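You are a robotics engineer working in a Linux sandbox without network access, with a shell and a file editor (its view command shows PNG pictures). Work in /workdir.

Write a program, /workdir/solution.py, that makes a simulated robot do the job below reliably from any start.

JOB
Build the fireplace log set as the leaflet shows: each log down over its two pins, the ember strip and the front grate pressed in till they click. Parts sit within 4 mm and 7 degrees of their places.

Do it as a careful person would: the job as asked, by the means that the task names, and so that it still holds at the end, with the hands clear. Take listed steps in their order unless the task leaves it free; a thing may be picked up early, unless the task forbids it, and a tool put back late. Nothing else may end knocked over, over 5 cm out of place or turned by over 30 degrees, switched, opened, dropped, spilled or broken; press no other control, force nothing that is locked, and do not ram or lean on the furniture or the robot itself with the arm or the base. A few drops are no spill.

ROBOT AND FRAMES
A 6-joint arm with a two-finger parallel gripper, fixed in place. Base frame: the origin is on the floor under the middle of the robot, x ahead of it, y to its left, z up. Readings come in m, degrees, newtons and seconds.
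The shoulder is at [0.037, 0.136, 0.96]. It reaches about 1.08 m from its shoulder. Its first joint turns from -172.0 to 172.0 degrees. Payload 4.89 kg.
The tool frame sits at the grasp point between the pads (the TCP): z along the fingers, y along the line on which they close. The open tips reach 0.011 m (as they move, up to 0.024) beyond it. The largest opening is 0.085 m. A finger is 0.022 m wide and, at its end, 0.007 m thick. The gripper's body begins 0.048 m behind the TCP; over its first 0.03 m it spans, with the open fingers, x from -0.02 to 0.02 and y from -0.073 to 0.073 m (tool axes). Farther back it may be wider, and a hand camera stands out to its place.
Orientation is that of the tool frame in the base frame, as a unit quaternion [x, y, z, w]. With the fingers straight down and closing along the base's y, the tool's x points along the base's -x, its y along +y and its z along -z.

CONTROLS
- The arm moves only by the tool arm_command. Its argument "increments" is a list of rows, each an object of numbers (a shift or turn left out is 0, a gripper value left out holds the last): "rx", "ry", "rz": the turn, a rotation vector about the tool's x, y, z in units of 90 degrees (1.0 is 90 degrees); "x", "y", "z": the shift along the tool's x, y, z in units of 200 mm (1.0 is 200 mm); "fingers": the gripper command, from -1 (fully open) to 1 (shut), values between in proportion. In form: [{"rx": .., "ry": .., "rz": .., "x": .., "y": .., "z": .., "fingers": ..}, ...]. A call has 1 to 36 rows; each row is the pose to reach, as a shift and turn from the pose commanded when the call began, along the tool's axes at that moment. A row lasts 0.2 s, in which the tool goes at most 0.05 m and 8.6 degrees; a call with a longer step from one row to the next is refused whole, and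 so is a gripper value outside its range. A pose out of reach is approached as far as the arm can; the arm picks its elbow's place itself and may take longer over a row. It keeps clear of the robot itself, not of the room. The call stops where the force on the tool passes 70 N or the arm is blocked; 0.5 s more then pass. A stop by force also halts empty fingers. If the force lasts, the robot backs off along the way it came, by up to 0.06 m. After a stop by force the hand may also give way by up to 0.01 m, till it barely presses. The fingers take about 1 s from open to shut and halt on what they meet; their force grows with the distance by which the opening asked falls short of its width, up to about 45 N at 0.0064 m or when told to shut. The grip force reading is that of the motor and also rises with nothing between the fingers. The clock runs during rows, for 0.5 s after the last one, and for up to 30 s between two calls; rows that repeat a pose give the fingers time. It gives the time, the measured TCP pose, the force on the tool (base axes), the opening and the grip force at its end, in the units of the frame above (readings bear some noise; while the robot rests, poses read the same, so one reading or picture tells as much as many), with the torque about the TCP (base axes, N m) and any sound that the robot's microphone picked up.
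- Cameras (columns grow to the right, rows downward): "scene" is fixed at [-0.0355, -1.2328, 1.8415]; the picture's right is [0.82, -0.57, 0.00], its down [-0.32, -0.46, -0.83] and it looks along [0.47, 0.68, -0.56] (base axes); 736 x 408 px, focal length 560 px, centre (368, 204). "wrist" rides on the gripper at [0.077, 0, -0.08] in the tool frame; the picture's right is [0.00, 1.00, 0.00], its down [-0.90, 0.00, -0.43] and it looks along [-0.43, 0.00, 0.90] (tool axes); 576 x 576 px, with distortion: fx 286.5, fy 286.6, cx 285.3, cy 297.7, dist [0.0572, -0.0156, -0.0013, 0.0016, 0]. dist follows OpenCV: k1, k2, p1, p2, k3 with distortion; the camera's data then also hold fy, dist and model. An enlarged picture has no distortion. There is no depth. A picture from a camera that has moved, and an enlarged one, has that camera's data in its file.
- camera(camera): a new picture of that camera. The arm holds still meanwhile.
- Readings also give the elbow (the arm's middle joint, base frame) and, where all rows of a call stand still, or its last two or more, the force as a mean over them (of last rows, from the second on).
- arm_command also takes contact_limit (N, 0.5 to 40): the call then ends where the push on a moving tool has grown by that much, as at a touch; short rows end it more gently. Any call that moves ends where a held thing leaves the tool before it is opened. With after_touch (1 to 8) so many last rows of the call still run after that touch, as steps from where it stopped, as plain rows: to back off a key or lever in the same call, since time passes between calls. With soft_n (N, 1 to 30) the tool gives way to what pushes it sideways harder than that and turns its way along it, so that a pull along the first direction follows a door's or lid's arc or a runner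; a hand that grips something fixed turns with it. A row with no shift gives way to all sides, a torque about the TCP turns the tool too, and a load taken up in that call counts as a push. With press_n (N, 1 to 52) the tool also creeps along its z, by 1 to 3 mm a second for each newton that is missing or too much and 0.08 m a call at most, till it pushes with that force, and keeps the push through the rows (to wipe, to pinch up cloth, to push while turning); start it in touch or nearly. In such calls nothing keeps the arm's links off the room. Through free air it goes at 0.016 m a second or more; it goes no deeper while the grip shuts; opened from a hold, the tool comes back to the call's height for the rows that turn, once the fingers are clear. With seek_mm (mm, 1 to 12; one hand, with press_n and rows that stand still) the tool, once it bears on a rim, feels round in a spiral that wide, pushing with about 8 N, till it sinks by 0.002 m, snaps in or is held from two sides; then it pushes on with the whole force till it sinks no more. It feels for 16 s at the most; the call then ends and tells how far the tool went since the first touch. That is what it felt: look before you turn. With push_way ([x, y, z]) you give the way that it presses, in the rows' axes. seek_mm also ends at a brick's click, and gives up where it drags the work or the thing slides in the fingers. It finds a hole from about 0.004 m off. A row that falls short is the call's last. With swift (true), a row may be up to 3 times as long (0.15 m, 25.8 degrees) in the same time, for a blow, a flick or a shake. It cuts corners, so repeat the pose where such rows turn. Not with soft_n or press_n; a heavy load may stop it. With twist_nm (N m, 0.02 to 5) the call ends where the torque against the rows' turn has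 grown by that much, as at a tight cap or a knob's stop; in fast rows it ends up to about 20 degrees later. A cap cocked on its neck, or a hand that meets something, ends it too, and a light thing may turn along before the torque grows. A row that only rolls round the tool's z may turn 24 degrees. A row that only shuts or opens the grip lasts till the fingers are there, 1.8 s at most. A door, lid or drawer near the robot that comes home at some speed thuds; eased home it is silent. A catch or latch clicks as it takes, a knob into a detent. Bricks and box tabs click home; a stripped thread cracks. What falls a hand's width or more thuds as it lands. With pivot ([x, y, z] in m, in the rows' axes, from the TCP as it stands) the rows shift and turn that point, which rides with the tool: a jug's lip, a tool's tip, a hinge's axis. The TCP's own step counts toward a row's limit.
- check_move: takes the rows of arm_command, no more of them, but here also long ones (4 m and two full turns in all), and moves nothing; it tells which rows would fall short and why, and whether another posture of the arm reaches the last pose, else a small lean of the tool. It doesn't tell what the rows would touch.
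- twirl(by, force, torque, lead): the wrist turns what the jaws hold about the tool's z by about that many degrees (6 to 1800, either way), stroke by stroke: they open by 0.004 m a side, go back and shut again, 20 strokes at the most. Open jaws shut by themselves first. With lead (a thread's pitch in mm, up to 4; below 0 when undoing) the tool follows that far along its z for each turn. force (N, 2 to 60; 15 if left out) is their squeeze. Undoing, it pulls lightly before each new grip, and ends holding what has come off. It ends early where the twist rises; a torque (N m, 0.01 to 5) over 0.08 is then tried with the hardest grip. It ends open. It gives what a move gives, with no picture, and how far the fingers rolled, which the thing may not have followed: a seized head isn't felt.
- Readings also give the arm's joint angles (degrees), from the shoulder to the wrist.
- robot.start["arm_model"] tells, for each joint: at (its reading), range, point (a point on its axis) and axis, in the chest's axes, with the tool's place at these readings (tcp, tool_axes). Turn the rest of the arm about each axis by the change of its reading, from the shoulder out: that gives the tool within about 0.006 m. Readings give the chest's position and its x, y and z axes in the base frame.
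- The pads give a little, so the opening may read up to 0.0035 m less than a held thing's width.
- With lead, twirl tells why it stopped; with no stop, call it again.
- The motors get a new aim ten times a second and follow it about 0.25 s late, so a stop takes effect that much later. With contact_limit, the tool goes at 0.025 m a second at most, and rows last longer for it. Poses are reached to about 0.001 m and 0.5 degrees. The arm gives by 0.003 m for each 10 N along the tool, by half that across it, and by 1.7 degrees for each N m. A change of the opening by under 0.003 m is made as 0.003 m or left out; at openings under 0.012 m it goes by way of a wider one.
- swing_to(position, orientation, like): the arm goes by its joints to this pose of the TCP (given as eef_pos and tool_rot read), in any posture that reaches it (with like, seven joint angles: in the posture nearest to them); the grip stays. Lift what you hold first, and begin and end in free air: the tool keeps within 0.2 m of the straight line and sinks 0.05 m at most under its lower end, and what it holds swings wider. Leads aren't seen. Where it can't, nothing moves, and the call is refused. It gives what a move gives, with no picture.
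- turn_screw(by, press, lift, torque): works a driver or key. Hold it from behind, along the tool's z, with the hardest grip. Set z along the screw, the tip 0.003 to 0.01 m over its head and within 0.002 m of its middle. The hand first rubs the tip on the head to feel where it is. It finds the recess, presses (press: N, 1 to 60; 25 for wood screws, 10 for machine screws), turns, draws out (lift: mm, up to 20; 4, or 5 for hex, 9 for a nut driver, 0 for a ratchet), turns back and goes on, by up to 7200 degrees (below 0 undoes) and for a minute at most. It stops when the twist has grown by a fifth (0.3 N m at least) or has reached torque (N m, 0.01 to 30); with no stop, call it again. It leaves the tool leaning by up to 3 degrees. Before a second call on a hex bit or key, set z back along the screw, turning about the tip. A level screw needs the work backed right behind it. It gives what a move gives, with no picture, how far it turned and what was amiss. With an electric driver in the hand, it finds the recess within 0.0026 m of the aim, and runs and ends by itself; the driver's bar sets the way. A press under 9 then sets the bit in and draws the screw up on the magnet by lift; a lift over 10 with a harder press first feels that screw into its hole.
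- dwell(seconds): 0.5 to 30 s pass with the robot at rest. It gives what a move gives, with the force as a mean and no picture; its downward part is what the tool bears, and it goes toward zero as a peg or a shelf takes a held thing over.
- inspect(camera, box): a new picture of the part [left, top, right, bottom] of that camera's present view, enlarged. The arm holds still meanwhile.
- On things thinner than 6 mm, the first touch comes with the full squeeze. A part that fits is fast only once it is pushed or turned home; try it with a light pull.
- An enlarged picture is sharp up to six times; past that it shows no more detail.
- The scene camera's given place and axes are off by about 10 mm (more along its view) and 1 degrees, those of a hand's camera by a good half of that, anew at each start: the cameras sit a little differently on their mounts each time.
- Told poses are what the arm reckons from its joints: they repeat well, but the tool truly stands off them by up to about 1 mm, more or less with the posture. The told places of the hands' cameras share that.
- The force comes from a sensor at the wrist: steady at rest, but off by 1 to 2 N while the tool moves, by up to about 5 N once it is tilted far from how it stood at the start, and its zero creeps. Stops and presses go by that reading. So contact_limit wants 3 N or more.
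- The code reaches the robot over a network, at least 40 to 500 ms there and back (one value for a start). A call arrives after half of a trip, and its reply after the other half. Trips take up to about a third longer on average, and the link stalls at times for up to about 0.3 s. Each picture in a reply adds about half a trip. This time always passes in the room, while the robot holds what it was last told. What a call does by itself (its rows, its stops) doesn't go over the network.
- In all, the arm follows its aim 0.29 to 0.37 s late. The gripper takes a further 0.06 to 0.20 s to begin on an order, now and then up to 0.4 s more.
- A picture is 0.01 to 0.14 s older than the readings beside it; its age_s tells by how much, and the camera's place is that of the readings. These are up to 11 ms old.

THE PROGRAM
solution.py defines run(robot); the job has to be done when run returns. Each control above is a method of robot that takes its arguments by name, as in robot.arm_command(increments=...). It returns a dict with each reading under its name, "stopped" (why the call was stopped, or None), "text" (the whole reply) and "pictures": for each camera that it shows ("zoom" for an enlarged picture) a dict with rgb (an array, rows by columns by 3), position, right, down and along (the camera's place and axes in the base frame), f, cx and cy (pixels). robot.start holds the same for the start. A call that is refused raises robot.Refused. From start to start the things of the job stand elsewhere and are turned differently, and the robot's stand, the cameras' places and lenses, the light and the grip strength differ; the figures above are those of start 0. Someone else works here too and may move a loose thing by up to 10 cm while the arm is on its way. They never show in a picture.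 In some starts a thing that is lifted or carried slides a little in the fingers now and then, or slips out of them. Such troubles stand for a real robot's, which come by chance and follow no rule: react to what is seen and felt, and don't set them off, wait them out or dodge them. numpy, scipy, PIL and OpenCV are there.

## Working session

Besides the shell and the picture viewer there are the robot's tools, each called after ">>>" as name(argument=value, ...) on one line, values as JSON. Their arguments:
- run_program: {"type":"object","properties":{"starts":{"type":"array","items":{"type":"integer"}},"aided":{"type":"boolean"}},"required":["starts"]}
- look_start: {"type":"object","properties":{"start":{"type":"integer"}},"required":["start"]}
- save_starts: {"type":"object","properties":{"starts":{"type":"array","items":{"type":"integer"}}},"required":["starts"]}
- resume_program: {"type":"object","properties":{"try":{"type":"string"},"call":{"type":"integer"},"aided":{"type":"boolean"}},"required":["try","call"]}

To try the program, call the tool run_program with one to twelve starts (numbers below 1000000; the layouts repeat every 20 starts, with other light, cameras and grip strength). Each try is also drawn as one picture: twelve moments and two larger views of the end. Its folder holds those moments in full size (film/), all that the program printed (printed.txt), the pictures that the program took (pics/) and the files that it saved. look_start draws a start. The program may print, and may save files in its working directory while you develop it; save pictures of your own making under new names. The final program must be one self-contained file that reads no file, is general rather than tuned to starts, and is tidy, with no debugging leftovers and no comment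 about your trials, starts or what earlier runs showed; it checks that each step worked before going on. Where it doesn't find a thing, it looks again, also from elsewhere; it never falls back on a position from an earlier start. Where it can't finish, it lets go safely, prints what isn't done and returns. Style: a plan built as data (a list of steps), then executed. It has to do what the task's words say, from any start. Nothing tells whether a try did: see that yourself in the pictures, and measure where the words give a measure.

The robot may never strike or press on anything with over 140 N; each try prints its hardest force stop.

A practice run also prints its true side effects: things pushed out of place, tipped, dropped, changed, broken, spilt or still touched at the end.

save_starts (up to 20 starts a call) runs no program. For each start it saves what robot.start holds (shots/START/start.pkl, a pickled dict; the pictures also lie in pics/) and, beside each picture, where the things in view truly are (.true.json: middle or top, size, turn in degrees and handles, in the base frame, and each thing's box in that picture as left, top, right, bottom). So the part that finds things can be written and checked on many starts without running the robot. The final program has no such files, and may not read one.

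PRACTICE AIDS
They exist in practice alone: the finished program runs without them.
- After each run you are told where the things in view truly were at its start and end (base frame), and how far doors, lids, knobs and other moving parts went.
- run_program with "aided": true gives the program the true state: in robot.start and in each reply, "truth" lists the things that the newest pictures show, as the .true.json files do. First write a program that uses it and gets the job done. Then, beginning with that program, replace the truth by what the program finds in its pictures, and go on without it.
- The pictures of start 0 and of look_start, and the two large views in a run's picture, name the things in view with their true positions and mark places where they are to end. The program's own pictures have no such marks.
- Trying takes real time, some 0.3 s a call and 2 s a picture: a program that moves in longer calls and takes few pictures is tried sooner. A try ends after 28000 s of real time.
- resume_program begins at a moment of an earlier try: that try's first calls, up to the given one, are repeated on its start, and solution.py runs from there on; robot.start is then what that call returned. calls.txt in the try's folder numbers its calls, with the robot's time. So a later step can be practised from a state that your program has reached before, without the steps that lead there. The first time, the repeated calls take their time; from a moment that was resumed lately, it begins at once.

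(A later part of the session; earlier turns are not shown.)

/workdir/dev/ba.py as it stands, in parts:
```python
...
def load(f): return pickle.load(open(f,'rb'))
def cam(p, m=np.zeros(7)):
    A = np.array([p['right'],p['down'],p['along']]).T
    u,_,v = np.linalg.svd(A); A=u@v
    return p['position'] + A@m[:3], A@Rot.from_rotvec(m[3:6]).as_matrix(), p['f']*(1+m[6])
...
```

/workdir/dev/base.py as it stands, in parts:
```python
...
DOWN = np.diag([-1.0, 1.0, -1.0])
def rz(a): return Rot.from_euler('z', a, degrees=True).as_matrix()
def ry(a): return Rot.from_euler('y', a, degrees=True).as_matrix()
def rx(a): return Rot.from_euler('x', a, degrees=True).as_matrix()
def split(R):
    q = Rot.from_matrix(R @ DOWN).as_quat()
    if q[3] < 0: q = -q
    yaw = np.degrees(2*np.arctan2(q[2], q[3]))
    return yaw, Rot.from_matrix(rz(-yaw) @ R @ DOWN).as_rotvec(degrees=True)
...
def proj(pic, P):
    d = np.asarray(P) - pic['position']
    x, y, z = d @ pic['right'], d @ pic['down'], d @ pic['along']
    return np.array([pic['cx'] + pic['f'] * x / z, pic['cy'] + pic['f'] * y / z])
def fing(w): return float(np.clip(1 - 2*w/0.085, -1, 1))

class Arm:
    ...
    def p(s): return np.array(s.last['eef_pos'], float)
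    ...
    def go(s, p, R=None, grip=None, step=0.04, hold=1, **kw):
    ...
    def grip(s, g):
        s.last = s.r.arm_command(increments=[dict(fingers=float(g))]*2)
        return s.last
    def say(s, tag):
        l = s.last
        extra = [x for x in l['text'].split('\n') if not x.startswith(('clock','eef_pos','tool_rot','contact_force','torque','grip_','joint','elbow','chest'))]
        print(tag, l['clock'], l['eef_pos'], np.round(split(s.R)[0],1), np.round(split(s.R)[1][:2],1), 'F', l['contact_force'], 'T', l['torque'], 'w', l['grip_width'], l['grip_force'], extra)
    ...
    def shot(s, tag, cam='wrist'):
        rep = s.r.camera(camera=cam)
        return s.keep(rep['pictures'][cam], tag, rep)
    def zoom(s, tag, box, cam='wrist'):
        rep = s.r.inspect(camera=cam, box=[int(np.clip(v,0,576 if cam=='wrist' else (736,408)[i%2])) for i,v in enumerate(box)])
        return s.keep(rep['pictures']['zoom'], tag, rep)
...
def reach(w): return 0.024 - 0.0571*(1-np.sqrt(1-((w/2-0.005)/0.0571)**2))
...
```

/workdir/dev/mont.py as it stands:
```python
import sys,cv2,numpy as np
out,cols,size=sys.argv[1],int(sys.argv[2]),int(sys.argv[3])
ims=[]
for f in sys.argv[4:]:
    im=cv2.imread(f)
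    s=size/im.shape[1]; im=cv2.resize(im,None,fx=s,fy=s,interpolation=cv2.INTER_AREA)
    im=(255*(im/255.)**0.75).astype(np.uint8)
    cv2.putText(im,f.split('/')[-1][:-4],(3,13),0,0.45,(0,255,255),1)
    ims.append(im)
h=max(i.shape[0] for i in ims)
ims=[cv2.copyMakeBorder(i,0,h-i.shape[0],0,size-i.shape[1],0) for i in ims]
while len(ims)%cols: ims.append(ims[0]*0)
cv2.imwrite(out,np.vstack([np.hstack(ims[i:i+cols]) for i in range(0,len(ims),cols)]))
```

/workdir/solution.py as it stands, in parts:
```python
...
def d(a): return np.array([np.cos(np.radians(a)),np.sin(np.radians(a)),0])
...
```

View /workdir/pics/m.png

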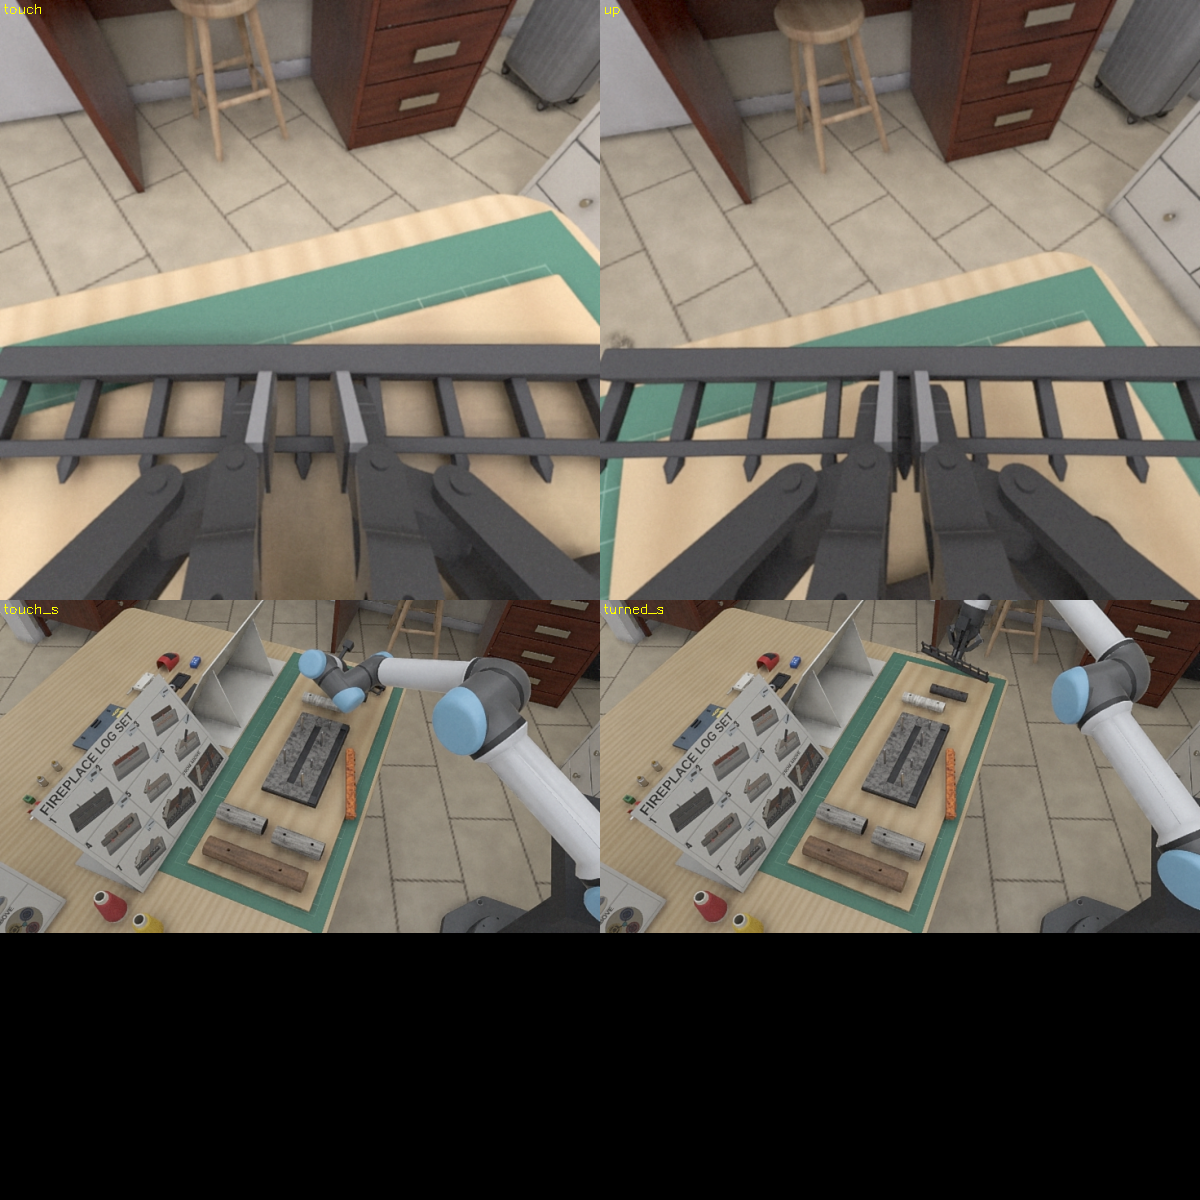

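```bash
cd /workdir; cat dev/base.py > solution.py; cat >> solution.py <<'EOF'

def run(robot):
    a = Arm(robot)
    T = robot.start['truth']
    bt=[t for t in T if t['name']=='log bed'][0]
    b = np.array(bt['centre'])-[0,0,.02]; by=bt['yaw']
    known={}
    names=['log bed','ember strip','back log','front log','birch log','charred log','front grate']
    def truth():
        nonlocal T
        T2=robot.camera(camera='scene')['truth']
        for t in T2:
            if t['name'] in names:
                old=[o for o in T if o['name']==t['name']]
                if old and min(np.linalg.norm(np.array(o['centre'])-t['centre']) for o in old)>.004 and t['name']!=cur: print('   MOVED',t['name'],[(o['centre'],o['yaw'],o['tilt']) for o in old],'->',t['centre'],t['yaw'],t['tilt'])
        T=T2+[t for t in T if t['name'] not in [u['name'] for u in T2]]
        return T
    def B(x,y,z=0): return b + rz(by) @ np.array([x,y,z])/1000
    a.go([a.p[0], a.p[1], 1.0])
    def near(name,p):
        l=[t for t in T if t['name']==name]
        return min(l,key=lambda t:np.linalg.norm(np.array(t['centre'])-p))
    cur=None
    def do(name, k, w, tipz, dest, dyaw):
        nonlocal cur
        cur=None
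        l=[t for t in T if t['name']==name]
        if len(l)<=k: return
        t = l[k]
        if t['tilt']>10: return
        c = np.array(t['centre']); yaw = (t['yaw']+135)%180-135
        if np.hypot(c[0]-.06,c[1])>.915: return
        R = rz(yaw) @ DOWN
        z = 0.75+tipz+reach(w)
        a.go([c[0],c[1],0.92], R, grip=fing(w+0.025))
        truth(); t=near(name,c); c = np.array(t['centre']); yaw = (t['yaw']+135)%180-135; R = rz(yaw) @ DOWN
        a.go([c[0],c[1],0.92], R)
        a.go([c[0],c[1],z], R)
        a.grip(1); w0=a.last['grip_width']
        rel0=a.R.T@(c-a.p); cur=name
        def check(tag):
            t=near(name,a.p) if truth() else None
            rel=a.R.T@(np.array(t['centre'])-a.p)-rel0
            dy=(t['yaw']-split(a.R)[0]+90)%180-90
            if np.abs(rel).max()>.0025 or t['tilt']>1 or abs(dy)>1.5 or abs(a.last['grip_width']-w0)>.001:
                print('   SLIP',name,tag,np.round(rel*1000,1),dy,t); a.say('      '); a.shot(f'slip_{name[:5].strip()}{k}_{tag}')
            return np.abs(rel).max()<.04
        a.go([c[0],c[1],0.92], R)
        if not check('lift'): a.grip(-1); return
        a.go([dest[0],dest[1],0.92], rz(by+dyaw) @ DOWN)
        if not check('carry'): a.grip(-1); return
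        a.go([c[0],c[1],0.92], R)
        if not check('back'): a.grip(-1); return
        a.go([c[0],c[1],z+.015], R)
        a.go([c[0],c[1],z], R, contact_limit=6)
        a.grip(fing(w+0.025)); a.go([c[0],c[1],0.92], R); truth()
    do('ember strip',0,0.02,0.010,B(0,10),0)
    do('back log',0,0.048,0.016,B(10,48),0)
    do('front log',0,0.045,0.016,B(-75,-24),0)
    do('front log',1,0.045,0.016,B(75,-24),0)
    do('birch log',0,0.033,0.006,B(-82.5,12),52.6)
    do('charred log',0,0.031,0.006,B(57.5,12),64.1)
    do('front grate',0,0.006,0.028,B(0,-63),0)
EOF
sed -i 's/robot.camera(camera=.scene.)\[.truth.\]/robot.camera(camera="scene")["truth"]/' solution.py
```

```text
(no output)
```

>>> run_program(starts=[20,21,23,28,29,30,37,38], aided=true)

```text
start 20: the program ran to its end; ended at 144 s after 88 calls; force stops 0; side effects: none; picture: runs/009_start20/film.png
truly, at the start (base frame, m): log bed middle [0.833, -0.056, 0.79], turned -88.0 degrees; back log middle [0.818, 0.293, 0.77], turned 2.0 degrees; front log middle [0.747, 0.205, 0.77], turned 2.0 degrees; front log middle [0.902, 0.202, 0.77], turned 2.0 degrees; birch log middle [0.872, -0.27, 0.764], turned 2.0 degrees; charred log middle [0.809, -0.321, 0.764], turned -175.0 degrees; ember strip middle [0.711, -0.062, 0.763], turned -88.0 degrees; front grate middle [0.848, -0.411, 0.776], turned 2.0 degrees
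truly, at the end (base frame, m): log bed middle [0.833, -0.057, 0.79], turned -88.0 degrees; back log middle [0.818, 0.293, 0.77], turned 2.0 degrees; front log middle [0.746, 0.204, 0.77], turned 1.0 degrees; front log middle [0.902, 0.221, 0.771], turned 2.0 degrees; birch log middle [0.871, -0.265, 0.764], turned 3.0 degrees; charred log middle [0.808, -0.311, 0.765], turned 172.0 degrees; ember strip middle [0.711, -0.061, 0.763], turned -88.0 degrees; front grate middle [0.847, -0.41, 0.776], turned 2.0 degrees; helicopter leaflet middle [1.139, -0.22, 0.873], turned 90.0 degrees; plywood board middle [0.833, -0.057, 0.746], turned -88.0 degrees
023102 {'name': 'front log', 'centre': [0.746, 0.204, 0.77], 'size': [0.124, 0.045, 0.04], 'yaw': 1.0, 'tilt': 0, 'foot_top_z': [0.75, 0.79]}
       66.5 [0.7465, 0.205, 0.9195] 1.9 [ 0.1 -0.3] F [0.2, 0.0, 0.1] T [0.02, 0.02, 0.0] w 0.0328 1.0 ['stopped in row 5: the held thing left the tool; the commanded pose is now the measured one']
   SLIP front log lift [ -0.8  19.8 131.7] 0.05213112679768983 {'name': 'front log', 'centre': [0.902, 0.221, 0.771], 'size': [0.124, 0.045, 0.04], 'yaw': 2.0, 'tilt': 47, 'foot_top_z': [0.741, 0.801]}
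       80.7 [0.9014, 0.2018, 0.92] 1.9 [-0.  -0.3] F [0.0, 0.1, -0.1] T [0.0, -0.01, -0.02] w 0.0171 1.2 ['stopped in row 5: the held thing left the tool; the commanded pose is now the measured one']
   MOVED charred log [([0.809, -0.321, 0.764], -175.0, 0)] -> [0.808, -0.307, 0.765] 179.0 49
   SLIP birch log lift [ 0.1  0.8 -2.8] 0.5103936433698664 {'name': 'birch log', 'centre': [0.872, -0.271, 0.883], 'size': [0.135, 0.033, 0.028], 'yaw': 2.0, 'tilt': 22, 'foot_top_z': [0.863, 0.902]}
       96.5 [0.8722, -0.271, 0.9075] 1.5 [0.2 0.1] F [-0.2, 0.1, -0.7] T [-0.01, -0.04, -0.01] w 0.0325 35.6 []
   SLIP birch log carry [ 0.4  0.6 -2.3] 0.16619425085224293 {'name': 'birch log', 'centre': [0.84, 0.027, 0.895], 'size': [0.135, 0.033, 0.028], 'yaw': -35.0, 'tilt': 22, 'foot_top_z': [0.875, 0.915]}
       100.5 [0.8406, 0.0269, 0.92] -35.2 [-0.1  0.2] F [-0.1, -0.2, -0.6] T [0.03, -0.04, 0.01] w 0.0325 35.5 []
   SLIP birch log back [-0.5  0.6 -2. ] 0.1666914872294285 {'name': 'birch log', 'centre': [0.873, -0.27, 0.896], 'size': [0.135, 0.033, 0.028], 'yaw': 2.0, 'tilt': 22, 'foot_top_z': [0.877, 0.915]}
       105.4 [0.8724, -0.2698, 0.9213] 1.8 [-0.  -0.3] F [-0.5, 0.1, -0.4] T [-0.01, -0.07, 0.01] w 0.0325 35.5 []
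   MOVED charred log [([0.808, -0.307, 0.765], 179.0, 49)] -> [0.808, -0.311, 0.765] 172.0 49
   SLIP front grate carry [0.9 0.7 6.2] -0.268843261954018 {'name': 'front grate', 'centre': [0.77, -0.057, 0.887], 'size': [0.25, 0.016, 0.051], 'yaw': -88.0, 'tilt': 0, 'foot_top_z': [0.861, 0.913]}
       129.5 [0.7698, -0.0585, 0.919] -87.7 [-0.1 -0.2] F [-0.2, -0.6, -1.9] T [0.09, -0.05, 0.0] w 0.0067 37.7 []
   SLIP front grate back [1.  0.8 7.3] 0.05213112679768983 {'name': 'front grate', 'centre': [0.845, -0.411, 0.887], 'size': [0.25, 0.016, 0.051], 'yaw': 2.0, 'tilt': 1, 'foot_top_z': [0.86, 0.914]}
       134.4 [0.8468, -0.4113, 0.9201] 1.9 [-0.1  0.1] F [0.1, 1.0, -1.3] T [-0.15, 0.01, 0.02] w 0.0067 37.2 []

start 21: the program ran to its end; ended at 177 s after 113 calls; force stops 0; side effects: none; picture: runs/009_start21/film.png
truly, at the start (base frame, m): log bed middle [0.826, -0.108, 0.79], turned -90.0 degrees; back log middle [0.829, 0.242, 0.77], turned 0.0 degrees; front log middle [0.753, 0.158, 0.77], turned 0.0 degrees; front log middle [0.908, 0.146, 0.77], turned 0.0 degrees; birch log middle [0.854, -0.323, 0.764], turned 0.0 degrees; charred log middle [0.778, -0.399, 0.764], turned 160.0 degrees; ember strip middle [0.704, -0.107, 0.763], turned -90.0 degrees; front grate middle [0.823, -0.463, 0.776], turned 0.0 degrees; plywood board middle [0.826, -0.108, 0.746], turned -90.0 degrees
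truly, at the end (base frame, m): log bed middle [0.826, -0.108, 0.79], turned -90.0 degrees; back log middle [0.83, 0.242, 0.77], turned -1.0 degrees; front log middle [0.753, 0.158, 0.77], turned 0.0 degrees; front log middle [0.908, 0.146, 0.77], turned 0.0 degrees; birch log middle [0.855, -0.323, 0.764], turned 0.0 degrees; charred log middle [0.778, -0.398, 0.764], turned 160.0 degrees; ember strip middle [0.704, -0.107, 0.763], turned -90.0 degrees; front grate middle [0.823, -0.463, 0.776], turned 0.0 degrees; helicopter leaflet middle [1.139, -0.27, 0.873], turned 90.0 degrees; plywood board middle [0.826, -0.108, 0.746], turned -90.0 degrees

start 23: the program ran to its end; ended at 177 s after 113 calls; force stops 0; side effects: none; picture: runs/009_start23/film.png
truly, at the start (base frame, m): log bed middle [0.828, -0.022, 0.79], turned -86.0 degrees; back log middle [0.806, 0.327, 0.77], turned 4.0 degrees; front log middle [0.736, 0.238, 0.77], turned 4.0 degrees; front log middle [0.892, 0.237, 0.77], turned 4.0 degrees; birch log middle [0.871, -0.235, 0.764], turned 4.0 degrees; charred log middle [0.816, -0.308, 0.764], turned 4.0 degrees; ember strip middle [0.706, -0.03, 0.763], turned -86.0 degrees; front grate middle [0.85, -0.376, 0.776], turned 4.0 degrees
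truly, at the end (base frame, m): log bed middle [0.828, -0.022, 0.79], turned -86.0 degrees; back log middle [0.807, 0.326, 0.77], turned 4.0 degrees; front log middle [0.736, 0.238, 0.77], turned 3.0 degrees; front log middle [0.892, 0.237, 0.77], turned 4.0 degrees; birch log middle [0.87, -0.235, 0.764], turned 4.0 degrees; charred log middle [0.817, -0.308, 0.764], turned 4.0 degrees; ember strip middle [0.705, -0.028, 0.763], turned -86.0 degrees; front grate middle [0.85, -0.376, 0.776], turned 4.0 degrees; helicopter leaflet middle [1.139, -0.17, 0.873], turned 90.0 degrees; plywood board middle [0.828, -0.022, 0.746], turned -86.0 degrees

start 28: the program ran to its end; ended at 120 s after 93 calls; force stops 0; side effects: none; picture: runs/009_start28/film.png
truly, at the start (base frame, m): log bed middle [0.807, -0.17, 0.79], turned -89.0 degrees; back log middle [0.804, 0.179, 0.77], turned 1.0 degrees; front log middle [0.729, 0.094, 0.77], turned 1.0 degrees; front log middle [0.885, 0.085, 0.77], turned 1.0 degrees; birch log middle [0.84, -0.385, 0.764], turned 1.0 degrees; charred log middle [0.78, -0.456, 0.764], turned 1.0 degrees; ember strip middle [0.685, -0.172, 0.763], turned -89.0 degrees; front grate middle [0.811, -0.525, 0.776], turned 1.0 degrees
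truly, at the end (base frame, m): log bed middle [0.807, -0.17, 0.79], turned -89.0 degrees; back log middle [0.829, 0.18, 0.77], turned 1.0 degrees; front log middle [0.73, 0.094, 0.77], turned 1.0 degrees; front log middle [0.885, 0.085, 0.77], turned 1.0 degrees; birch log middle [0.838, -0.385, 0.764], turned 1.0 degrees; charred log middle [0.779, -0.456, 0.764], turned 1.0 degrees; ember strip middle [0.684, -0.171, 0.763], turned -89.0 degrees; front grate middle [0.811, -0.525, 0.776], turned 1.0 degrees; plywood board middle [0.807, -0.17, 0.746], turned -89.0 degrees; helicopter leaflet middle [1.139, -0.32, 0.873], turned 90.0 degrees
   SLIP back log lift [-26.2   1.1   3.7] 0.8541226046330337 {'name': 'back log', 'centre': [0.83, 0.18, 0.898], 'size': [0.25, 0.048, 0.04], 'yaw': 2.0, 'tilt': 9, 'foot_top_z': [0.859, 0.937]}
       31.7 [0.8037, 0.1788, 0.9193] 1.1 [-0.1 -0.1] F [0.7, 0.1, -2.5] T [-0.02, 0.16, -0.01] w 0.0488 31.7 []
   SLIP back log carry [-25.5   1.    3.8] 1.0275348674669402 {'name': 'back log', 'centre': [0.856, -0.205, 0.899], 'size': [0.25, 0.048, 0.04], 'yaw': -88.0, 'tilt': 9, 'foot_top_z': [0.86, 0.938]}
       35.4 [0.855, -0.1794, 0.9204] -89.0 [-0.2 -0.2] F [-0.4, 0.4, -2.0] T [0.02, -0.06, -0.01] w 0.0488 31.6 []
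   SLIP back log back [-26.    1.3   5.4] 0.3124588962570556 {'name': 'back log', 'centre': [0.83, 0.181, 0.898], 'size': [0.25, 0.048, 0.04], 'yaw': 1.0, 'tilt': 10, 'foot_top_z': [0.856, 0.94]}
       39.1 [0.8039, 0.1797, 0.921] 0.7 [ 0.2 -0.1] F [-0.5, -0.3, -1.5] T [0.03, -0.01, 0.0] w 0.0483 30.7 []
   SLIP front log lift [ -0.2  -1.1 130. ] -0.031296186839867346 {'name': 'front log', 'centre': [0.885, 0.085, 0.77], 'size': [0.124, 0.045, 0.04], 'yaw': 1.0, 'tilt': 0, 'foot_top_z': [0.75, 0.79]}
       75.4 [0.8851, 0.0847, 0.9167] 1.0 [0.3 0.1] F [0.6, 0.4, 0.1] T [-0.05, 0.09, -0.01] w 0.0051 1.3 ['stopped in row 4: the held thing left the tool; the commanded pose is now the measured one']

start 29: the program ran to its end; ended at 174 s after 114 calls; force stops 0; side effects: none; picture: runs/009_start29/film.png
truly, at the start (base frame, m): log bed middle [0.751, -0.063, 0.79], turned -92.0 degrees; back log middle [0.766, 0.31, 0.77], turned -178.0 degrees; front log middle [0.683, 0.204, 0.77], turned -2.0 degrees; front log middle [0.838, 0.19, 0.77], turned -2.0 degrees; birch log middle [0.775, -0.279, 0.764], turned -2.0 degrees; charred log middle [0.714, -0.347, 0.764], turned -2.0 degrees; ember strip middle [0.629, -0.06, 0.763], turned -92.0 degrees; front grate middle [0.742, -0.418, 0.776], turned -2.0 degrees
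truly, at the end (base frame, m): log bed middle [0.751, -0.063, 0.79], turned -92.0 degrees; back log middle [0.767, 0.31, 0.77], turned -178.0 degrees; front log middle [0.682, 0.204, 0.77], turned -2.0 degrees; front log middle [0.836, 0.19, 0.77], turned -2.0 degrees; birch log middle [0.775, -0.279, 0.764], turned -2.0 degrees; charred log middle [0.713, -0.347, 0.764], turned -2.0 degrees; ember strip middle [0.63, -0.061, 0.763], turned -92.0 degrees; front grate middle [0.741, -0.418, 0.776], turned -2.0 degrees; plywood board middle [0.751, -0.063, 0.746], turned -92.0 degrees; helicopter leaflet middle [1.089, -0.22, 0.873], turned 90.0 degrees
   SLIP front log back [0.4 0.3 3.7] 0.06242533977589915 {'name': 'front log', 'centre': [0.837, 0.19, 0.9], 'size': [0.124, 0.045, 0.04], 'yaw': -2.0, 'tilt': 1, 'foot_top_z': [0.879, 0.921]}
       92.7 [0.8382, 0.1899, 0.9214] -2.1 [ 0.5 -0.3] F [0.1, -0.6, -1.4] T [0.08, -0.01, 0.03] w 0.0444 40.6 []

start 30: the program ran to its end; ended at 181 s after 113 calls; force stops 0; side effects: none; picture: runs/009_start30/film.png
truly, at the start (base frame, m): log bed middle [0.709, -0.124, 0.79], turned -89.0 degrees; back log middle [0.705, 0.226, 0.77], turned 1.0 degrees; front log middle [0.631, 0.14, 0.77], turned 1.0 degrees; front log middle [0.786, 0.132, 0.77], turned 1.0 degrees; birch log middle [0.741, -0.339, 0.764], turned 1.0 degrees; charred log middle [0.682, -0.409, 0.764], turned 1.0 degrees; ember strip middle [0.587, -0.125, 0.763], turned -89.0 degrees; front grate middle [0.712, -0.479, 0.776], turned 1.0 degrees; plywood board middle [0.709, -0.124, 0.746], turned -89.0 degrees
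truly, at the end (base frame, m): log bed middle [0.709, -0.124, 0.79], turned -89.0 degrees; back log middle [0.706, 0.227, 0.77], turned 1.0 degrees; front log middle [0.63, 0.141, 0.77], turned 1.0 degrees; birch log middle [0.742, -0.338, 0.764], turned 1.0 degrees; charred log middle [0.681, -0.408, 0.764], turned 1.0 degrees; ember strip middle [0.588, -0.125, 0.763], turned -89.0 degrees; front grate middle [0.713, -0.478, 0.776], turned 1.0 degrees; plywood board middle [0.709, -0.124, 0.746], turned -89.0 degrees; helicopter leaflet middle [1.039, -0.27, 0.873], turned 90.0 degrees

start 37: the program ran to its end; ended at 173 s after 113 calls; force stops 0; side effects: none; picture: runs/009_start37/film.png
truly, at the start (base frame, m): log bed middle [0.719, -0.065, 0.79], turned -86.0 degrees; back log middle [0.696, 0.284, 0.77], turned 4.0 degrees; front log middle [0.627, 0.194, 0.77], turned 4.0 degrees; front log middle [0.782, 0.194, 0.77], turned 4.0 degrees; birch log middle [0.763, -0.278, 0.764], turned 4.0 degrees; charred log middle [0.708, -0.352, 0.764], turned 4.0 degrees; ember strip middle [0.598, -0.073, 0.763], turned -86.0 degrees; front grate middle [0.743, -0.419, 0.776], turned 4.0 degrees
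truly, at the end (base frame, m): log bed middle [0.719, -0.065, 0.79], turned -86.0 degrees; back log middle [0.696, 0.283, 0.77], turned 4.0 degrees; front log middle [0.627, 0.193, 0.77], turned 4.0 degrees; front log middle [0.783, 0.194, 0.77], turned 4.0 degrees; birch log middle [0.764, -0.278, 0.764], turned 4.0 degrees; charred log middle [0.708, -0.352, 0.764], turned 4.0 degrees; ember strip middle [0.598, -0.073, 0.763], turned -87.0 degrees; front grate middle [0.743, -0.419, 0.776], turned 4.0 degrees; helicopter leaflet middle [1.039, -0.22, 0.873], turned 90.0 degrees; plywood board middle [0.719, -0.065, 0.746], turned -86.0 degrees

start 38: the program ran to its end; ended at 155 s after 113 calls; force stops 0; side effects: none; picture: runs/009_start38/film.png
truly, at the start (base frame, m): log bed middle [0.771, -0.127, 0.79], turned -89.0 degrees; back log middle [0.762, 0.223, 0.77], turned 1.0 degrees; front log middle [0.69, 0.136, 0.77], turned 1.0 degrees; front log middle [0.845, 0.13, 0.77], turned 1.0 degrees; birch log middle [0.807, -0.341, 0.764], turned 1.0 degrees; charred log middle [0.749, -0.413, 0.764], turned 1.0 degrees; ember strip middle [0.649, -0.13, 0.763], turned -89.0 degrees; front grate middle [0.78, -0.482, 0.776], turned 1.0 degrees; plywood board middle [0.771, -0.127, 0.746], turned -89.0 degrees
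truly, at the end (base frame, m): log bed middle [0.771, -0.127, 0.79], turned -89.0 degrees; back log middle [0.763, 0.223, 0.77], turned 2.0 degrees; front log middle [0.69, 0.136, 0.77], turned 1.0 degrees; front log middle [0.844, 0.13, 0.77], turned 1.0 degrees; birch log middle [0.808, -0.341, 0.764], turned 1.0 degrees; charred log middle [0.749, -0.413, 0.764], turned 1.0 degrees; ember strip middle [0.649, -0.131, 0.763], turned -89.0 degrees; front grate middle [0.782, -0.482, 0.776], turned 1.0 degrees; helicopter leaflet middle [1.089, -0.27, 0.873], turned 90.0 degrees; plywood board middle [0.771, -0.127, 0.746], turned -89.0 degrees
```

```bash
cd /workdir/dev; cat > t3.py <<'EOF'
from ba import *
import json
S={}
for i in range(20):
    s=load(f'../shots/{i}/start.pkl'); p=s['pictures']['wrist']
    T=json.load(open(f'../shots/{i}/pics/000_scene.true.json'))['things']
    def samp(P):
        c,A,f=cam(p); d=(P-c)@A; x=d[:,:2]/d[:,2:]; r2=(x*x).sum(1,keepdims=True)
        uv=x*(1+.0572*r2-.0156*r2*r2)*f+[p['cx'],p['cy']]
        ok=(uv>3).all(1)&(uv<572).all(1)&((uv[:,1]<335)|((uv[:,0]>195)&(uv[:,0]<375)&(uv[:,1]<490)))
        uv=uv[ok].astype(int); return p['rgb'][uv[:,1],uv[:,0]].astype(float)
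    def pts(c,yaw,xs,ys,z):
        X,Y=np.meshgrid(xs,ys); a=np.radians(yaw)
        return np.stack([c[0]+np.cos(a)*X-np.sin(a)*Y,c[1]+np.sin(a)*X+np.cos(a)*Y,X*0+z],-1).reshape(-1,3)
    b=T[0]
    w=samp(pts(b['centre'],b['yaw'],np.linspace(-.39,.39,80),np.linspace(-.145,.145,30),.75))
    w=w[(w[:,0]>w[:,2]*1.15)&(w[:,1]>w[:,0]*.7)]
    if len(w)<30: continue
    w=np.median(w,0); S.setdefault('wood',[]).append(w)
    for t in T:
        if t['name']=='plywood board': continue
        v=samp(pts(t['centre'],t['yaw'],np.linspace(-.4,.4,30)*t['size'][0],np.linspace(-.15,.15,5)*t['size'][1],.77 if t['name']=='log bed' else t['foot_top_z'][1]-.008) if t['name']!='log bed' else pts(t['centre'],t['yaw'],np.linspace(-.12,.12,30),[-.03,-.02,.04,.05],.77))
        if len(v)>40:
            l=np.log(np.median(v,0)/w); S.setdefault(t['name'],[]).append([l.mean(),l[0]-l[2],l[1]-(l[0]+l[2])/2])
for k,v in S.items():
    v=np.array(v); print(k,len(v),np.round(np.median(v,0),2),np.round(v.min(0),2),np.round(v.max(0),2))
print(np.array(S['wood']).astype(int).tolist())
EOF
python3 t3.py
```

```text
wood 20 [175.5 144.  108. ] [135. 107.  80.] [207.5 181.  134. ]
back log 5 [-0.35  0.14 -0.05] [-0.46  0.12 -0.07] [-0.31  0.21 -0.04]
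front log 17 [ 0.04 -0.29 -0.04] [-0.03 -0.41 -0.06] [ 0.16 -0.19  0.01]
log bed 13 [-0.25 -0.34 -0.04] [-0.39 -0.4  -0.08] [-0.19 -0.22 -0.  ]
ember strip 15 [-0.47  0.79 -0.08] [-1.11  0.14 -0.13] [-0.19  0.96 -0.02]
birch log 11 [ 0.38 -0.35 -0.04] [ 0.29 -0.4  -0.06] [ 0.49 -0.25  0.01]
charred log 5 [-0.63 -0.33 -0.05] [-0.73 -0.42 -0.08] [-0.57 -0.26 -0.01]
front grate 4 [-0.79 -0.24 -0.04] [-1.03 -0.35 -0.08] [-0.67 -0.1  -0.  ]
[[143, 114, 82], [166, 139, 108], [165, 137, 100], [175, 143, 106], [203, 174, 122], [136, 107, 80], [169, 141, 107], [176, 145, 108], [168, 137, 101], [141, 118, 93], [148, 126, 96], [207, 181, 133], [176, 148, 109], [135, 114, 87], [200, 176, 134], [177, 148, 112], [194, 160, 118], [203, 168, 122], [191, 153, 116], [197, 168, 123]]
```

```bash
cd /workdir; cat dev/base.py > solution.py; cat >> solution.py <<'EOF'

def run(robot):
    a = Arm(robot)
    T = robot.start['truth']
    pickle.dump(T, open('truth.pkl','wb'))
    b = np.array(T[0]['centre'])-[0,0,.02]
    a.go([a.p[0], a.p[1], 1.1])
    a.go([.72,-.1,1.15], DOWN, hold=2)
    a.zoom('over', [0,0,576,576])
    c=proj(robot.start['pictures']['scene'], a.p+[0,0,.06]); 
    if 0<c[1]<408: a.zoom('grip0',[c[0]-110,c[1]-60,c[0]+110,c[1]+60],'scene')
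    def view(tag,P,dist,yaw,out,side,rad):
        R=rz(yaw)@ry(13.5-out)@DOWN
        sight=rz(yaw)@ry(-out)@rx(side)@np.array([0,0,-1.])
        cam=np.array(P)-dist*sight
        a.go(cam-R@np.array([.077,0,-.08]),R,hold=2)
        if 'out of reach' in a.last['text']: print(tag,'reach')
        pic=dict(position=cam,right=R@[0,1,0],down=R@[-.903,0,-.43],along=R@[-.43,0,.903],f=286.5,cx=285.3,cy=297.7)
        c=proj(pic,P); h=min(286,286.5*rad/dist*(1.1+abs(side)/120)); c=np.clip(c,h,576-h)
        a.zoom(tag,[c[0]-h,c[1]-h,c[0]+h,c[1]+h])
    for k,(yaw,out,side,d) in enumerate([(0,8,0,.3),(0,38,0,.3),(85,8,-15,.34),(135,8,-10,.3),(-85,8,15,.34),(-85,35,10,.32)]):
        view(f'bed{k}',b,d,yaw,out,side,.17)
    for k,t in enumerate(T):
        if t['name'] in ('log bed','plywood board'): continue
        c=np.array(t['centre']); az=np.degrees(np.arctan2(c[1],c[0]))
        L=t['size'][0]; d=.24 if L<.2 else .29
        if t['name']=='ember strip': V=[(0,0,0),(0,35,0)]
        else: V=[(az/2,18,-22),(az/2,18,22)]
        for j,(yaw,out,side) in enumerate(V): view(f'p{k}_{j}',c,d,yaw,out,side,L/2+.03)
EOF
```

```text
(no output)
```

>>> run_program(starts=[40,41,44,45,46,47,52,53,55,56], aided=true)

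```text
start 40: the program ran to its end; ended at 59 s after 43 calls; force stops 0; side effects: none; picture: runs/010_start40/film.png
truly, at the start (base frame, m): log bed middle [0.833, -0.056, 0.79], turned -88.0 degrees; back log middle [0.818, 0.293, 0.77], turned 2.0 degrees; front log middle [0.747, 0.205, 0.77], turned 2.0 degrees; front log middle [0.902, 0.202, 0.77], turned 2.0 degrees; birch log middle [0.872, -0.27, 0.764], turned 2.0 degrees; charred log middle [0.809, -0.321, 0.764], turned -175.0 degrees; ember strip middle [0.711, -0.062, 0.763], turned -88.0 degrees; front grate middle [0.848, -0.411, 0.776], turned 2.0 degrees
truly, at the end (base frame, m): log bed middle [0.833, -0.056, 0.79], turned -88.0 degrees; back log middle [0.818, 0.293, 0.77], turned 2.0 degrees; front log middle [0.747, 0.205, 0.77], turned 2.0 degrees; front log middle [0.902, 0.202, 0.77], turned 2.0 degrees; birch log middle [0.872, -0.27, 0.764], turned 2.0 degrees; charred log middle [0.809, -0.321, 0.764], turned -175.0 degrees; ember strip middle [0.711, -0.062, 0.763], turned -88.0 degrees; front grate middle [0.848, -0.411, 0.776], turned 2.0 degrees; helicopter leaflet middle [1.139, -0.22, 0.873], turned 90.0 degrees
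p7_1 reach

start 41: the program ran to its end; ended at 71 s after 43 calls; force stops 0; side effects: none; picture: runs/010_start41/film.png
truly, at the start (base frame, m): log bed middle [0.826, -0.108, 0.79], turned -90.0 degrees; back log middle [0.829, 0.242, 0.77], turned 0.0 degrees; front log middle [0.753, 0.158, 0.77], turned 0.0 degrees; front log middle [0.908, 0.146, 0.77], turned 0.0 degrees; birch log middle [0.854, -0.323, 0.764], turned 0.0 degrees; charred log middle [0.778, -0.399, 0.764], turned 160.0 degrees; ember strip middle [0.704, -0.107, 0.763], turned -90.0 degrees; front grate middle [0.823, -0.463, 0.776], turned 0.0 degrees; plywood board middle [0.826, -0.108, 0.746], turned -90.0 degrees
truly, at the end (base frame, m): log bed middle [0.826, -0.108, 0.79], turned -90.0 degrees; back log middle [0.829, 0.242, 0.77], turned 0.0 degrees; front log middle [0.753, 0.158, 0.77], turned 0.0 degrees; front log middle [0.908, 0.146, 0.77], turned 0.0 degrees; birch log middle [0.854, -0.323, 0.764], turned 0.0 degrees; charred log middle [0.778, -0.399, 0.764], turned 160.0 degrees; ember strip middle [0.704, -0.107, 0.763], turned -90.0 degrees; front grate middle [0.823, -0.463, 0.776], turned 0.0 degrees; helicopter leaflet middle [1.139, -0.27, 0.873], turned 90.0 degrees
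p7_1 reach

start 44: the program ran to its end; ended at 70 s after 43 calls; force stops 0; side effects: none; picture: runs/010_start44/film.png
truly, at the start (base frame, m): log bed middle [0.814, -0.212, 0.79], turned -91.0 degrees; back log middle [0.817, 0.138, 0.77], turned -1.0 degrees; front log middle [0.742, 0.054, 0.77], turned -1.0 degrees; front log middle [0.897, 0.043, 0.77], turned -1.0 degrees; birch log middle [0.842, -0.427, 0.764], turned -1.0 degrees; charred log middle [0.781, -0.496, 0.764], turned -1.0 degrees; ember strip middle [0.692, -0.21, 0.763], turned -91.0 degrees; front grate middle [0.816, -0.583, 0.756], turned -11.0 degrees
truly, at the end (base frame, m): log bed middle [0.814, -0.212, 0.79], turned -91.0 degrees; back log middle [0.817, 0.138, 0.77], turned -1.0 degrees; front log middle [0.742, 0.054, 0.77], turned -1.0 degrees; front log middle [0.897, 0.043, 0.77], turned -1.0 degrees; birch log middle [0.842, -0.427, 0.764], turned -1.0 degrees; charred log middle [0.781, -0.496, 0.764], turned -1.0 degrees; ember strip middle [0.692, -0.21, 0.763], turned -91.0 degrees; front grate middle [0.816, -0.583, 0.756], turned -11.0 degrees; plywood board middle [0.814, -0.212, 0.746], turned -91.0 degrees; helicopter leaflet middle [1.139, -0.37, 0.873], turned 90.0 degrees
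p4_1 reach
p7_0 reach
p7_1 reach

start 45: the program ran to its end; ended at 74 s after 44 calls; force stops 0; side effects: none; picture: runs/010_start45/film.png
truly, at the start (base frame, m): log bed middle [0.83, 0.0, 0.79], turned -89.0 degrees; back log middle [0.826, 0.35, 0.77], turned 1.0 degrees; front log middle [0.752, 0.264, 0.77], turned 1.0 degrees; front log middle [0.907, 0.256, 0.77], turned 1.0 degrees; birch log middle [0.862, -0.215, 0.764], turned 1.0 degrees; charred log middle [0.803, -0.286, 0.764], turned 1.0 degrees; ember strip middle [0.708, -0.002, 0.763], turned -89.0 degrees; front grate middle [0.851, -0.36, 0.756], turned 1.0 degrees; plywood board middle [0.83, 0.0, 0.746], turned -89.0 degrees
truly, at the end (base frame, m): log bed middle [0.83, 0.0, 0.79], turned -89.0 degrees; back log middle [0.826, 0.35, 0.77], turned 1.0 degrees; front log middle [0.907, 0.256, 0.77], turned 1.0 degrees; birch log middle [0.862, -0.215, 0.764], turned 1.0 degrees; charred log middle [0.803, -0.286, 0.764], turned 1.0 degrees; ember strip middle [0.708, -0.002, 0.763], turned -89.0 degrees; front grate middle [0.851, -0.36, 0.756], turned 1.0 degrees; helicopter leaflet middle [1.139, -0.17, 0.873], turned 90.0 degrees

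start 46: the program ran to its end; ended at 77 s after 43 calls; force stops 0; side effects: none; picture: runs/010_start46/film.png
truly, at the start (base frame, m): log bed middle [0.816, -0.162, 0.79], turned -92.0 degrees; back log middle [0.829, 0.188, 0.77], turned -2.0 degrees; front log middle [0.734, 0.09, 0.77], turned -91.0 degrees; front log middle [0.905, 0.09, 0.77], turned -2.0 degrees; birch log middle [0.839, -0.378, 0.764], turned -2.0 degrees; charred log middle [0.777, -0.446, 0.764], turned -2.0 degrees; ember strip middle [0.695, -0.158, 0.763], turned -92.0 degrees; front grate middle [0.804, -0.517, 0.776], turned -2.0 degrees
truly, at the end (base frame, m): log bed middle [0.816, -0.162, 0.79], turned -92.0 degrees; back log middle [0.829, 0.188, 0.77], turned -2.0 degrees; front log middle [0.734, 0.09, 0.77], turned -91.0 degrees; front log middle [0.905, 0.09, 0.77], turned -2.0 degrees; birch log middle [0.839, -0.378, 0.764], turned -2.0 degrees; charred log middle [0.777, -0.446, 0.764], turned -2.0 degrees; ember strip middle [0.695, -0.158, 0.763], turned -92.0 degrees; front grate middle [0.804, -0.517, 0.776], turned -2.0 degrees; plywood board middle [0.816, -0.162, 0.746], turned -92.0 degrees; helicopter leaflet middle [1.139, -0.32, 0.873], turned 90.0 degrees
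p7_1 reach

start 47: the program ran to its end; ended at 74 s after 44 calls; force stops 0; side effects: none; picture: runs/010_start47/film.png
truly, at the start (base frame, m): log bed middle [0.733, -0.177, 0.79], turned -87.0 degrees; back log middle [0.717, 0.173, 0.77], turned 3.0 degrees; front log middle [0.646, 0.084, 0.77], turned 3.0 degrees; front log middle [0.801, 0.082, 0.77], turned 3.0 degrees; birch log middle [0.758, -0.362, 0.764], turned -3.0 degrees; charred log middle [0.717, -0.463, 0.764], turned 3.0 degrees; ember strip middle [0.612, -0.183, 0.763], turned -87.0 degrees; front grate middle [0.737, -0.549, 0.756], turned 20.0 degrees; plywood board middle [0.733, -0.177, 0.746], turned -87.0 degrees
truly, at the end (base frame, m): log bed middle [0.733, -0.177, 0.79], turned -87.0 degrees; back log middle [0.717, 0.173, 0.77], turned 3.0 degrees; front log middle [0.646, 0.084, 0.77], turned 3.0 degrees; front log middle [0.801, 0.082, 0.77], turned 3.0 degrees; charred log middle [0.717, -0.463, 0.764], turned 3.0 degrees; ember strip middle [0.612, -0.183, 0.763], turned -87.0 degrees; front grate middle [0.737, -0.549, 0.756], turned 20.0 degrees

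start 52: the program ran to its end; ended at 59 s after 43 calls; force stops 0; side effects: none; picture: runs/010_start52/film.png
truly, at the start (base frame, m): log bed middle [0.831, -0.172, 0.79], turned -87.0 degrees; back log middle [0.814, 0.177, 0.77], turned 3.0 degrees; front log middle [0.743, 0.089, 0.77], turned 3.0 degrees; front log middle [0.899, 0.086, 0.77], turned 3.0 degrees; birch log middle [0.871, -0.386, 0.764], turned 3.0 degrees; charred log middle [0.815, -0.458, 0.764], turned 3.0 degrees; ember strip middle [0.726, -0.168, 0.76], turned -86.0 degrees; front grate middle [0.848, -0.527, 0.776], turned 3.0 degrees; plywood board middle [0.831, -0.172, 0.746], turned -87.0 degrees
truly, at the end (base frame, m): log bed middle [0.831, -0.172, 0.79], turned -87.0 degrees; back log middle [0.814, 0.177, 0.77], turned 3.0 degrees; front log middle [0.743, 0.089, 0.77], turned 3.0 degrees; front log middle [0.899, 0.086, 0.77], turned 3.0 degrees; birch log middle [0.871, -0.386, 0.764], turned 3.0 degrees; charred log middle [0.815, -0.458, 0.764], turned 3.0 degrees; ember strip middle [0.726, -0.168, 0.76], turned -86.0 degrees; front grate middle [0.848, -0.527, 0.776], turned 3.0 degrees; helicopter leaflet middle [1.139, -0.32, 0.873], turned 90.0 degrees; plywood board middle [0.831, -0.172, 0.746], turned -87.0 degrees
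p4_1 reach
p7_0 reach
p7_1 reach

start 53: the program ran to its end; ended at 59 s after 44 calls; force stops 0; side effects: none; picture: runs/010_start53/film.png
truly, at the start (base frame, m): log bed middle [0.764, -0.103, 0.79], turned -89.0 degrees; back log middle [0.756, 0.247, 0.77], turned 1.0 degrees; front log middle [0.683, 0.16, 0.77], turned 1.0 degrees; front log middle [0.838, 0.154, 0.77], turned 1.0 degrees; birch log middle [0.798, -0.317, 0.764], turned 1.0 degrees; charred log middle [0.74, -0.388, 0.764], turned 1.0 degrees; ember strip middle [0.636, -0.08, 0.76], turned -77.0 degrees; front grate middle [0.772, -0.458, 0.776], turned 1.0 degrees
truly, at the end (base frame, m): log bed middle [0.764, -0.103, 0.79], turned -89.0 degrees; back log middle [0.756, 0.247, 0.77], turned 1.0 degrees; front log middle [0.683, 0.16, 0.77], turned 1.0 degrees; front log middle [0.838, 0.154, 0.77], turned 1.0 degrees; birch log middle [0.798, -0.317, 0.764], turned 1.0 degrees; charred log middle [0.74, -0.388, 0.764], turned 1.0 degrees; ember strip middle [0.636, -0.08, 0.76], turned -77.0 degrees; front grate middle [0.772, -0.458, 0.776], turned 1.0 degrees

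start 55: the program ran to its end; ended at 69 s after 44 calls; force stops 0; side effects: none; picture: runs/010_start55/film.png
truly, at the start (base frame, m): log bed middle [0.822, -0.104, 0.79], turned -91.0 degrees; back log middle [0.826, 0.246, 0.77], turned -1.0 degrees; front log middle [0.75, 0.162, 0.77], turned -1.0 degrees; front log middle [0.905, 0.151, 0.77], turned -1.0 degrees; birch log middle [0.85, -0.319, 0.764], turned -1.0 degrees; charred log middle [0.789, -0.388, 0.764], turned -1.0 degrees; ember strip middle [0.684, -0.062, 0.76], turned -73.0 degrees; front grate middle [0.811, -0.471, 0.756], turned 164.0 degrees
truly, at the end (base frame, m): log bed middle [0.822, -0.104, 0.79], turned -91.0 degrees; back log middle [0.826, 0.246, 0.77], turned -1.0 degrees; front log middle [0.75, 0.162, 0.77], turned -1.0 degrees; front log middle [0.905, 0.151, 0.77], turned -1.0 degrees; birch log middle [0.85, -0.319, 0.764], turned -1.0 degrees; charred log middle [0.789, -0.388, 0.764], turned -1.0 degrees; ember strip middle [0.684, -0.062, 0.76], turned -73.0 degrees; front grate middle [0.811, -0.471, 0.756], turned 164.0 degrees
p7_1 reach

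start 56: the program ran to its end; ended at 69 s after 44 calls; force stops 0; side effects: none; picture: runs/010_start56/film.png
truly, at the start (base frame, m): log bed middle [0.772, -0.071, 0.79], turned -90.0 degrees; back log middle [0.764, 0.32, 0.77], turned -175.0 degrees; front log middle [0.695, 0.193, 0.77], turned 0.0 degrees; front log middle [0.85, 0.184, 0.77], turned 0.0 degrees; birch log middle [0.803, -0.286, 0.764], turned 0.0 degrees; charred log middle [0.757, -0.354, 0.764], turned -23.0 degrees; ember strip middle [0.65, -0.072, 0.763], turned -90.0 degrees; front grate middle [0.774, -0.426, 0.776], turned 0.0 degrees; plywood board middle [0.772, -0.071, 0.746], turned -90.0 degrees
truly, at the end (base frame, m): log bed middle [0.772, -0.071, 0.79], turned -90.0 degrees; back log middle [0.764, 0.32, 0.77], turned -175.0 degrees; front log middle [0.695, 0.193, 0.77], turned 0.0 degrees; front log middle [0.85, 0.184, 0.77], turned 0.0 degrees; birch log middle [0.803, -0.286, 0.764], turned 0.0 degrees; charred log middle [0.757, -0.354, 0.764], turned -23.0 degrees; ember strip middle [0.65, -0.072, 0.763], turned -90.0 degrees; front grate middle [0.774, -0.426, 0.776], turned 0.0 degrees
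```

```bash
cd /workdir; ls runs/010*/grip0.png; python3 dev/mont.py pics/m.png 4 400 runs/010_start{40,41,44,45,46,47,52,55}/over.png runs/010_start52/{bed0,bed1,p6_0,p6_1}.png runs/010_start46/{p1_0,p2_1,p5_0,p7_0}.png
```

```text
runs/010_start45/grip0.png
runs/010_start47/grip0.png
runs/010_start53/grip0.png
runs/010_start55/grip0.png
runs/010_start56/grip0.png
```

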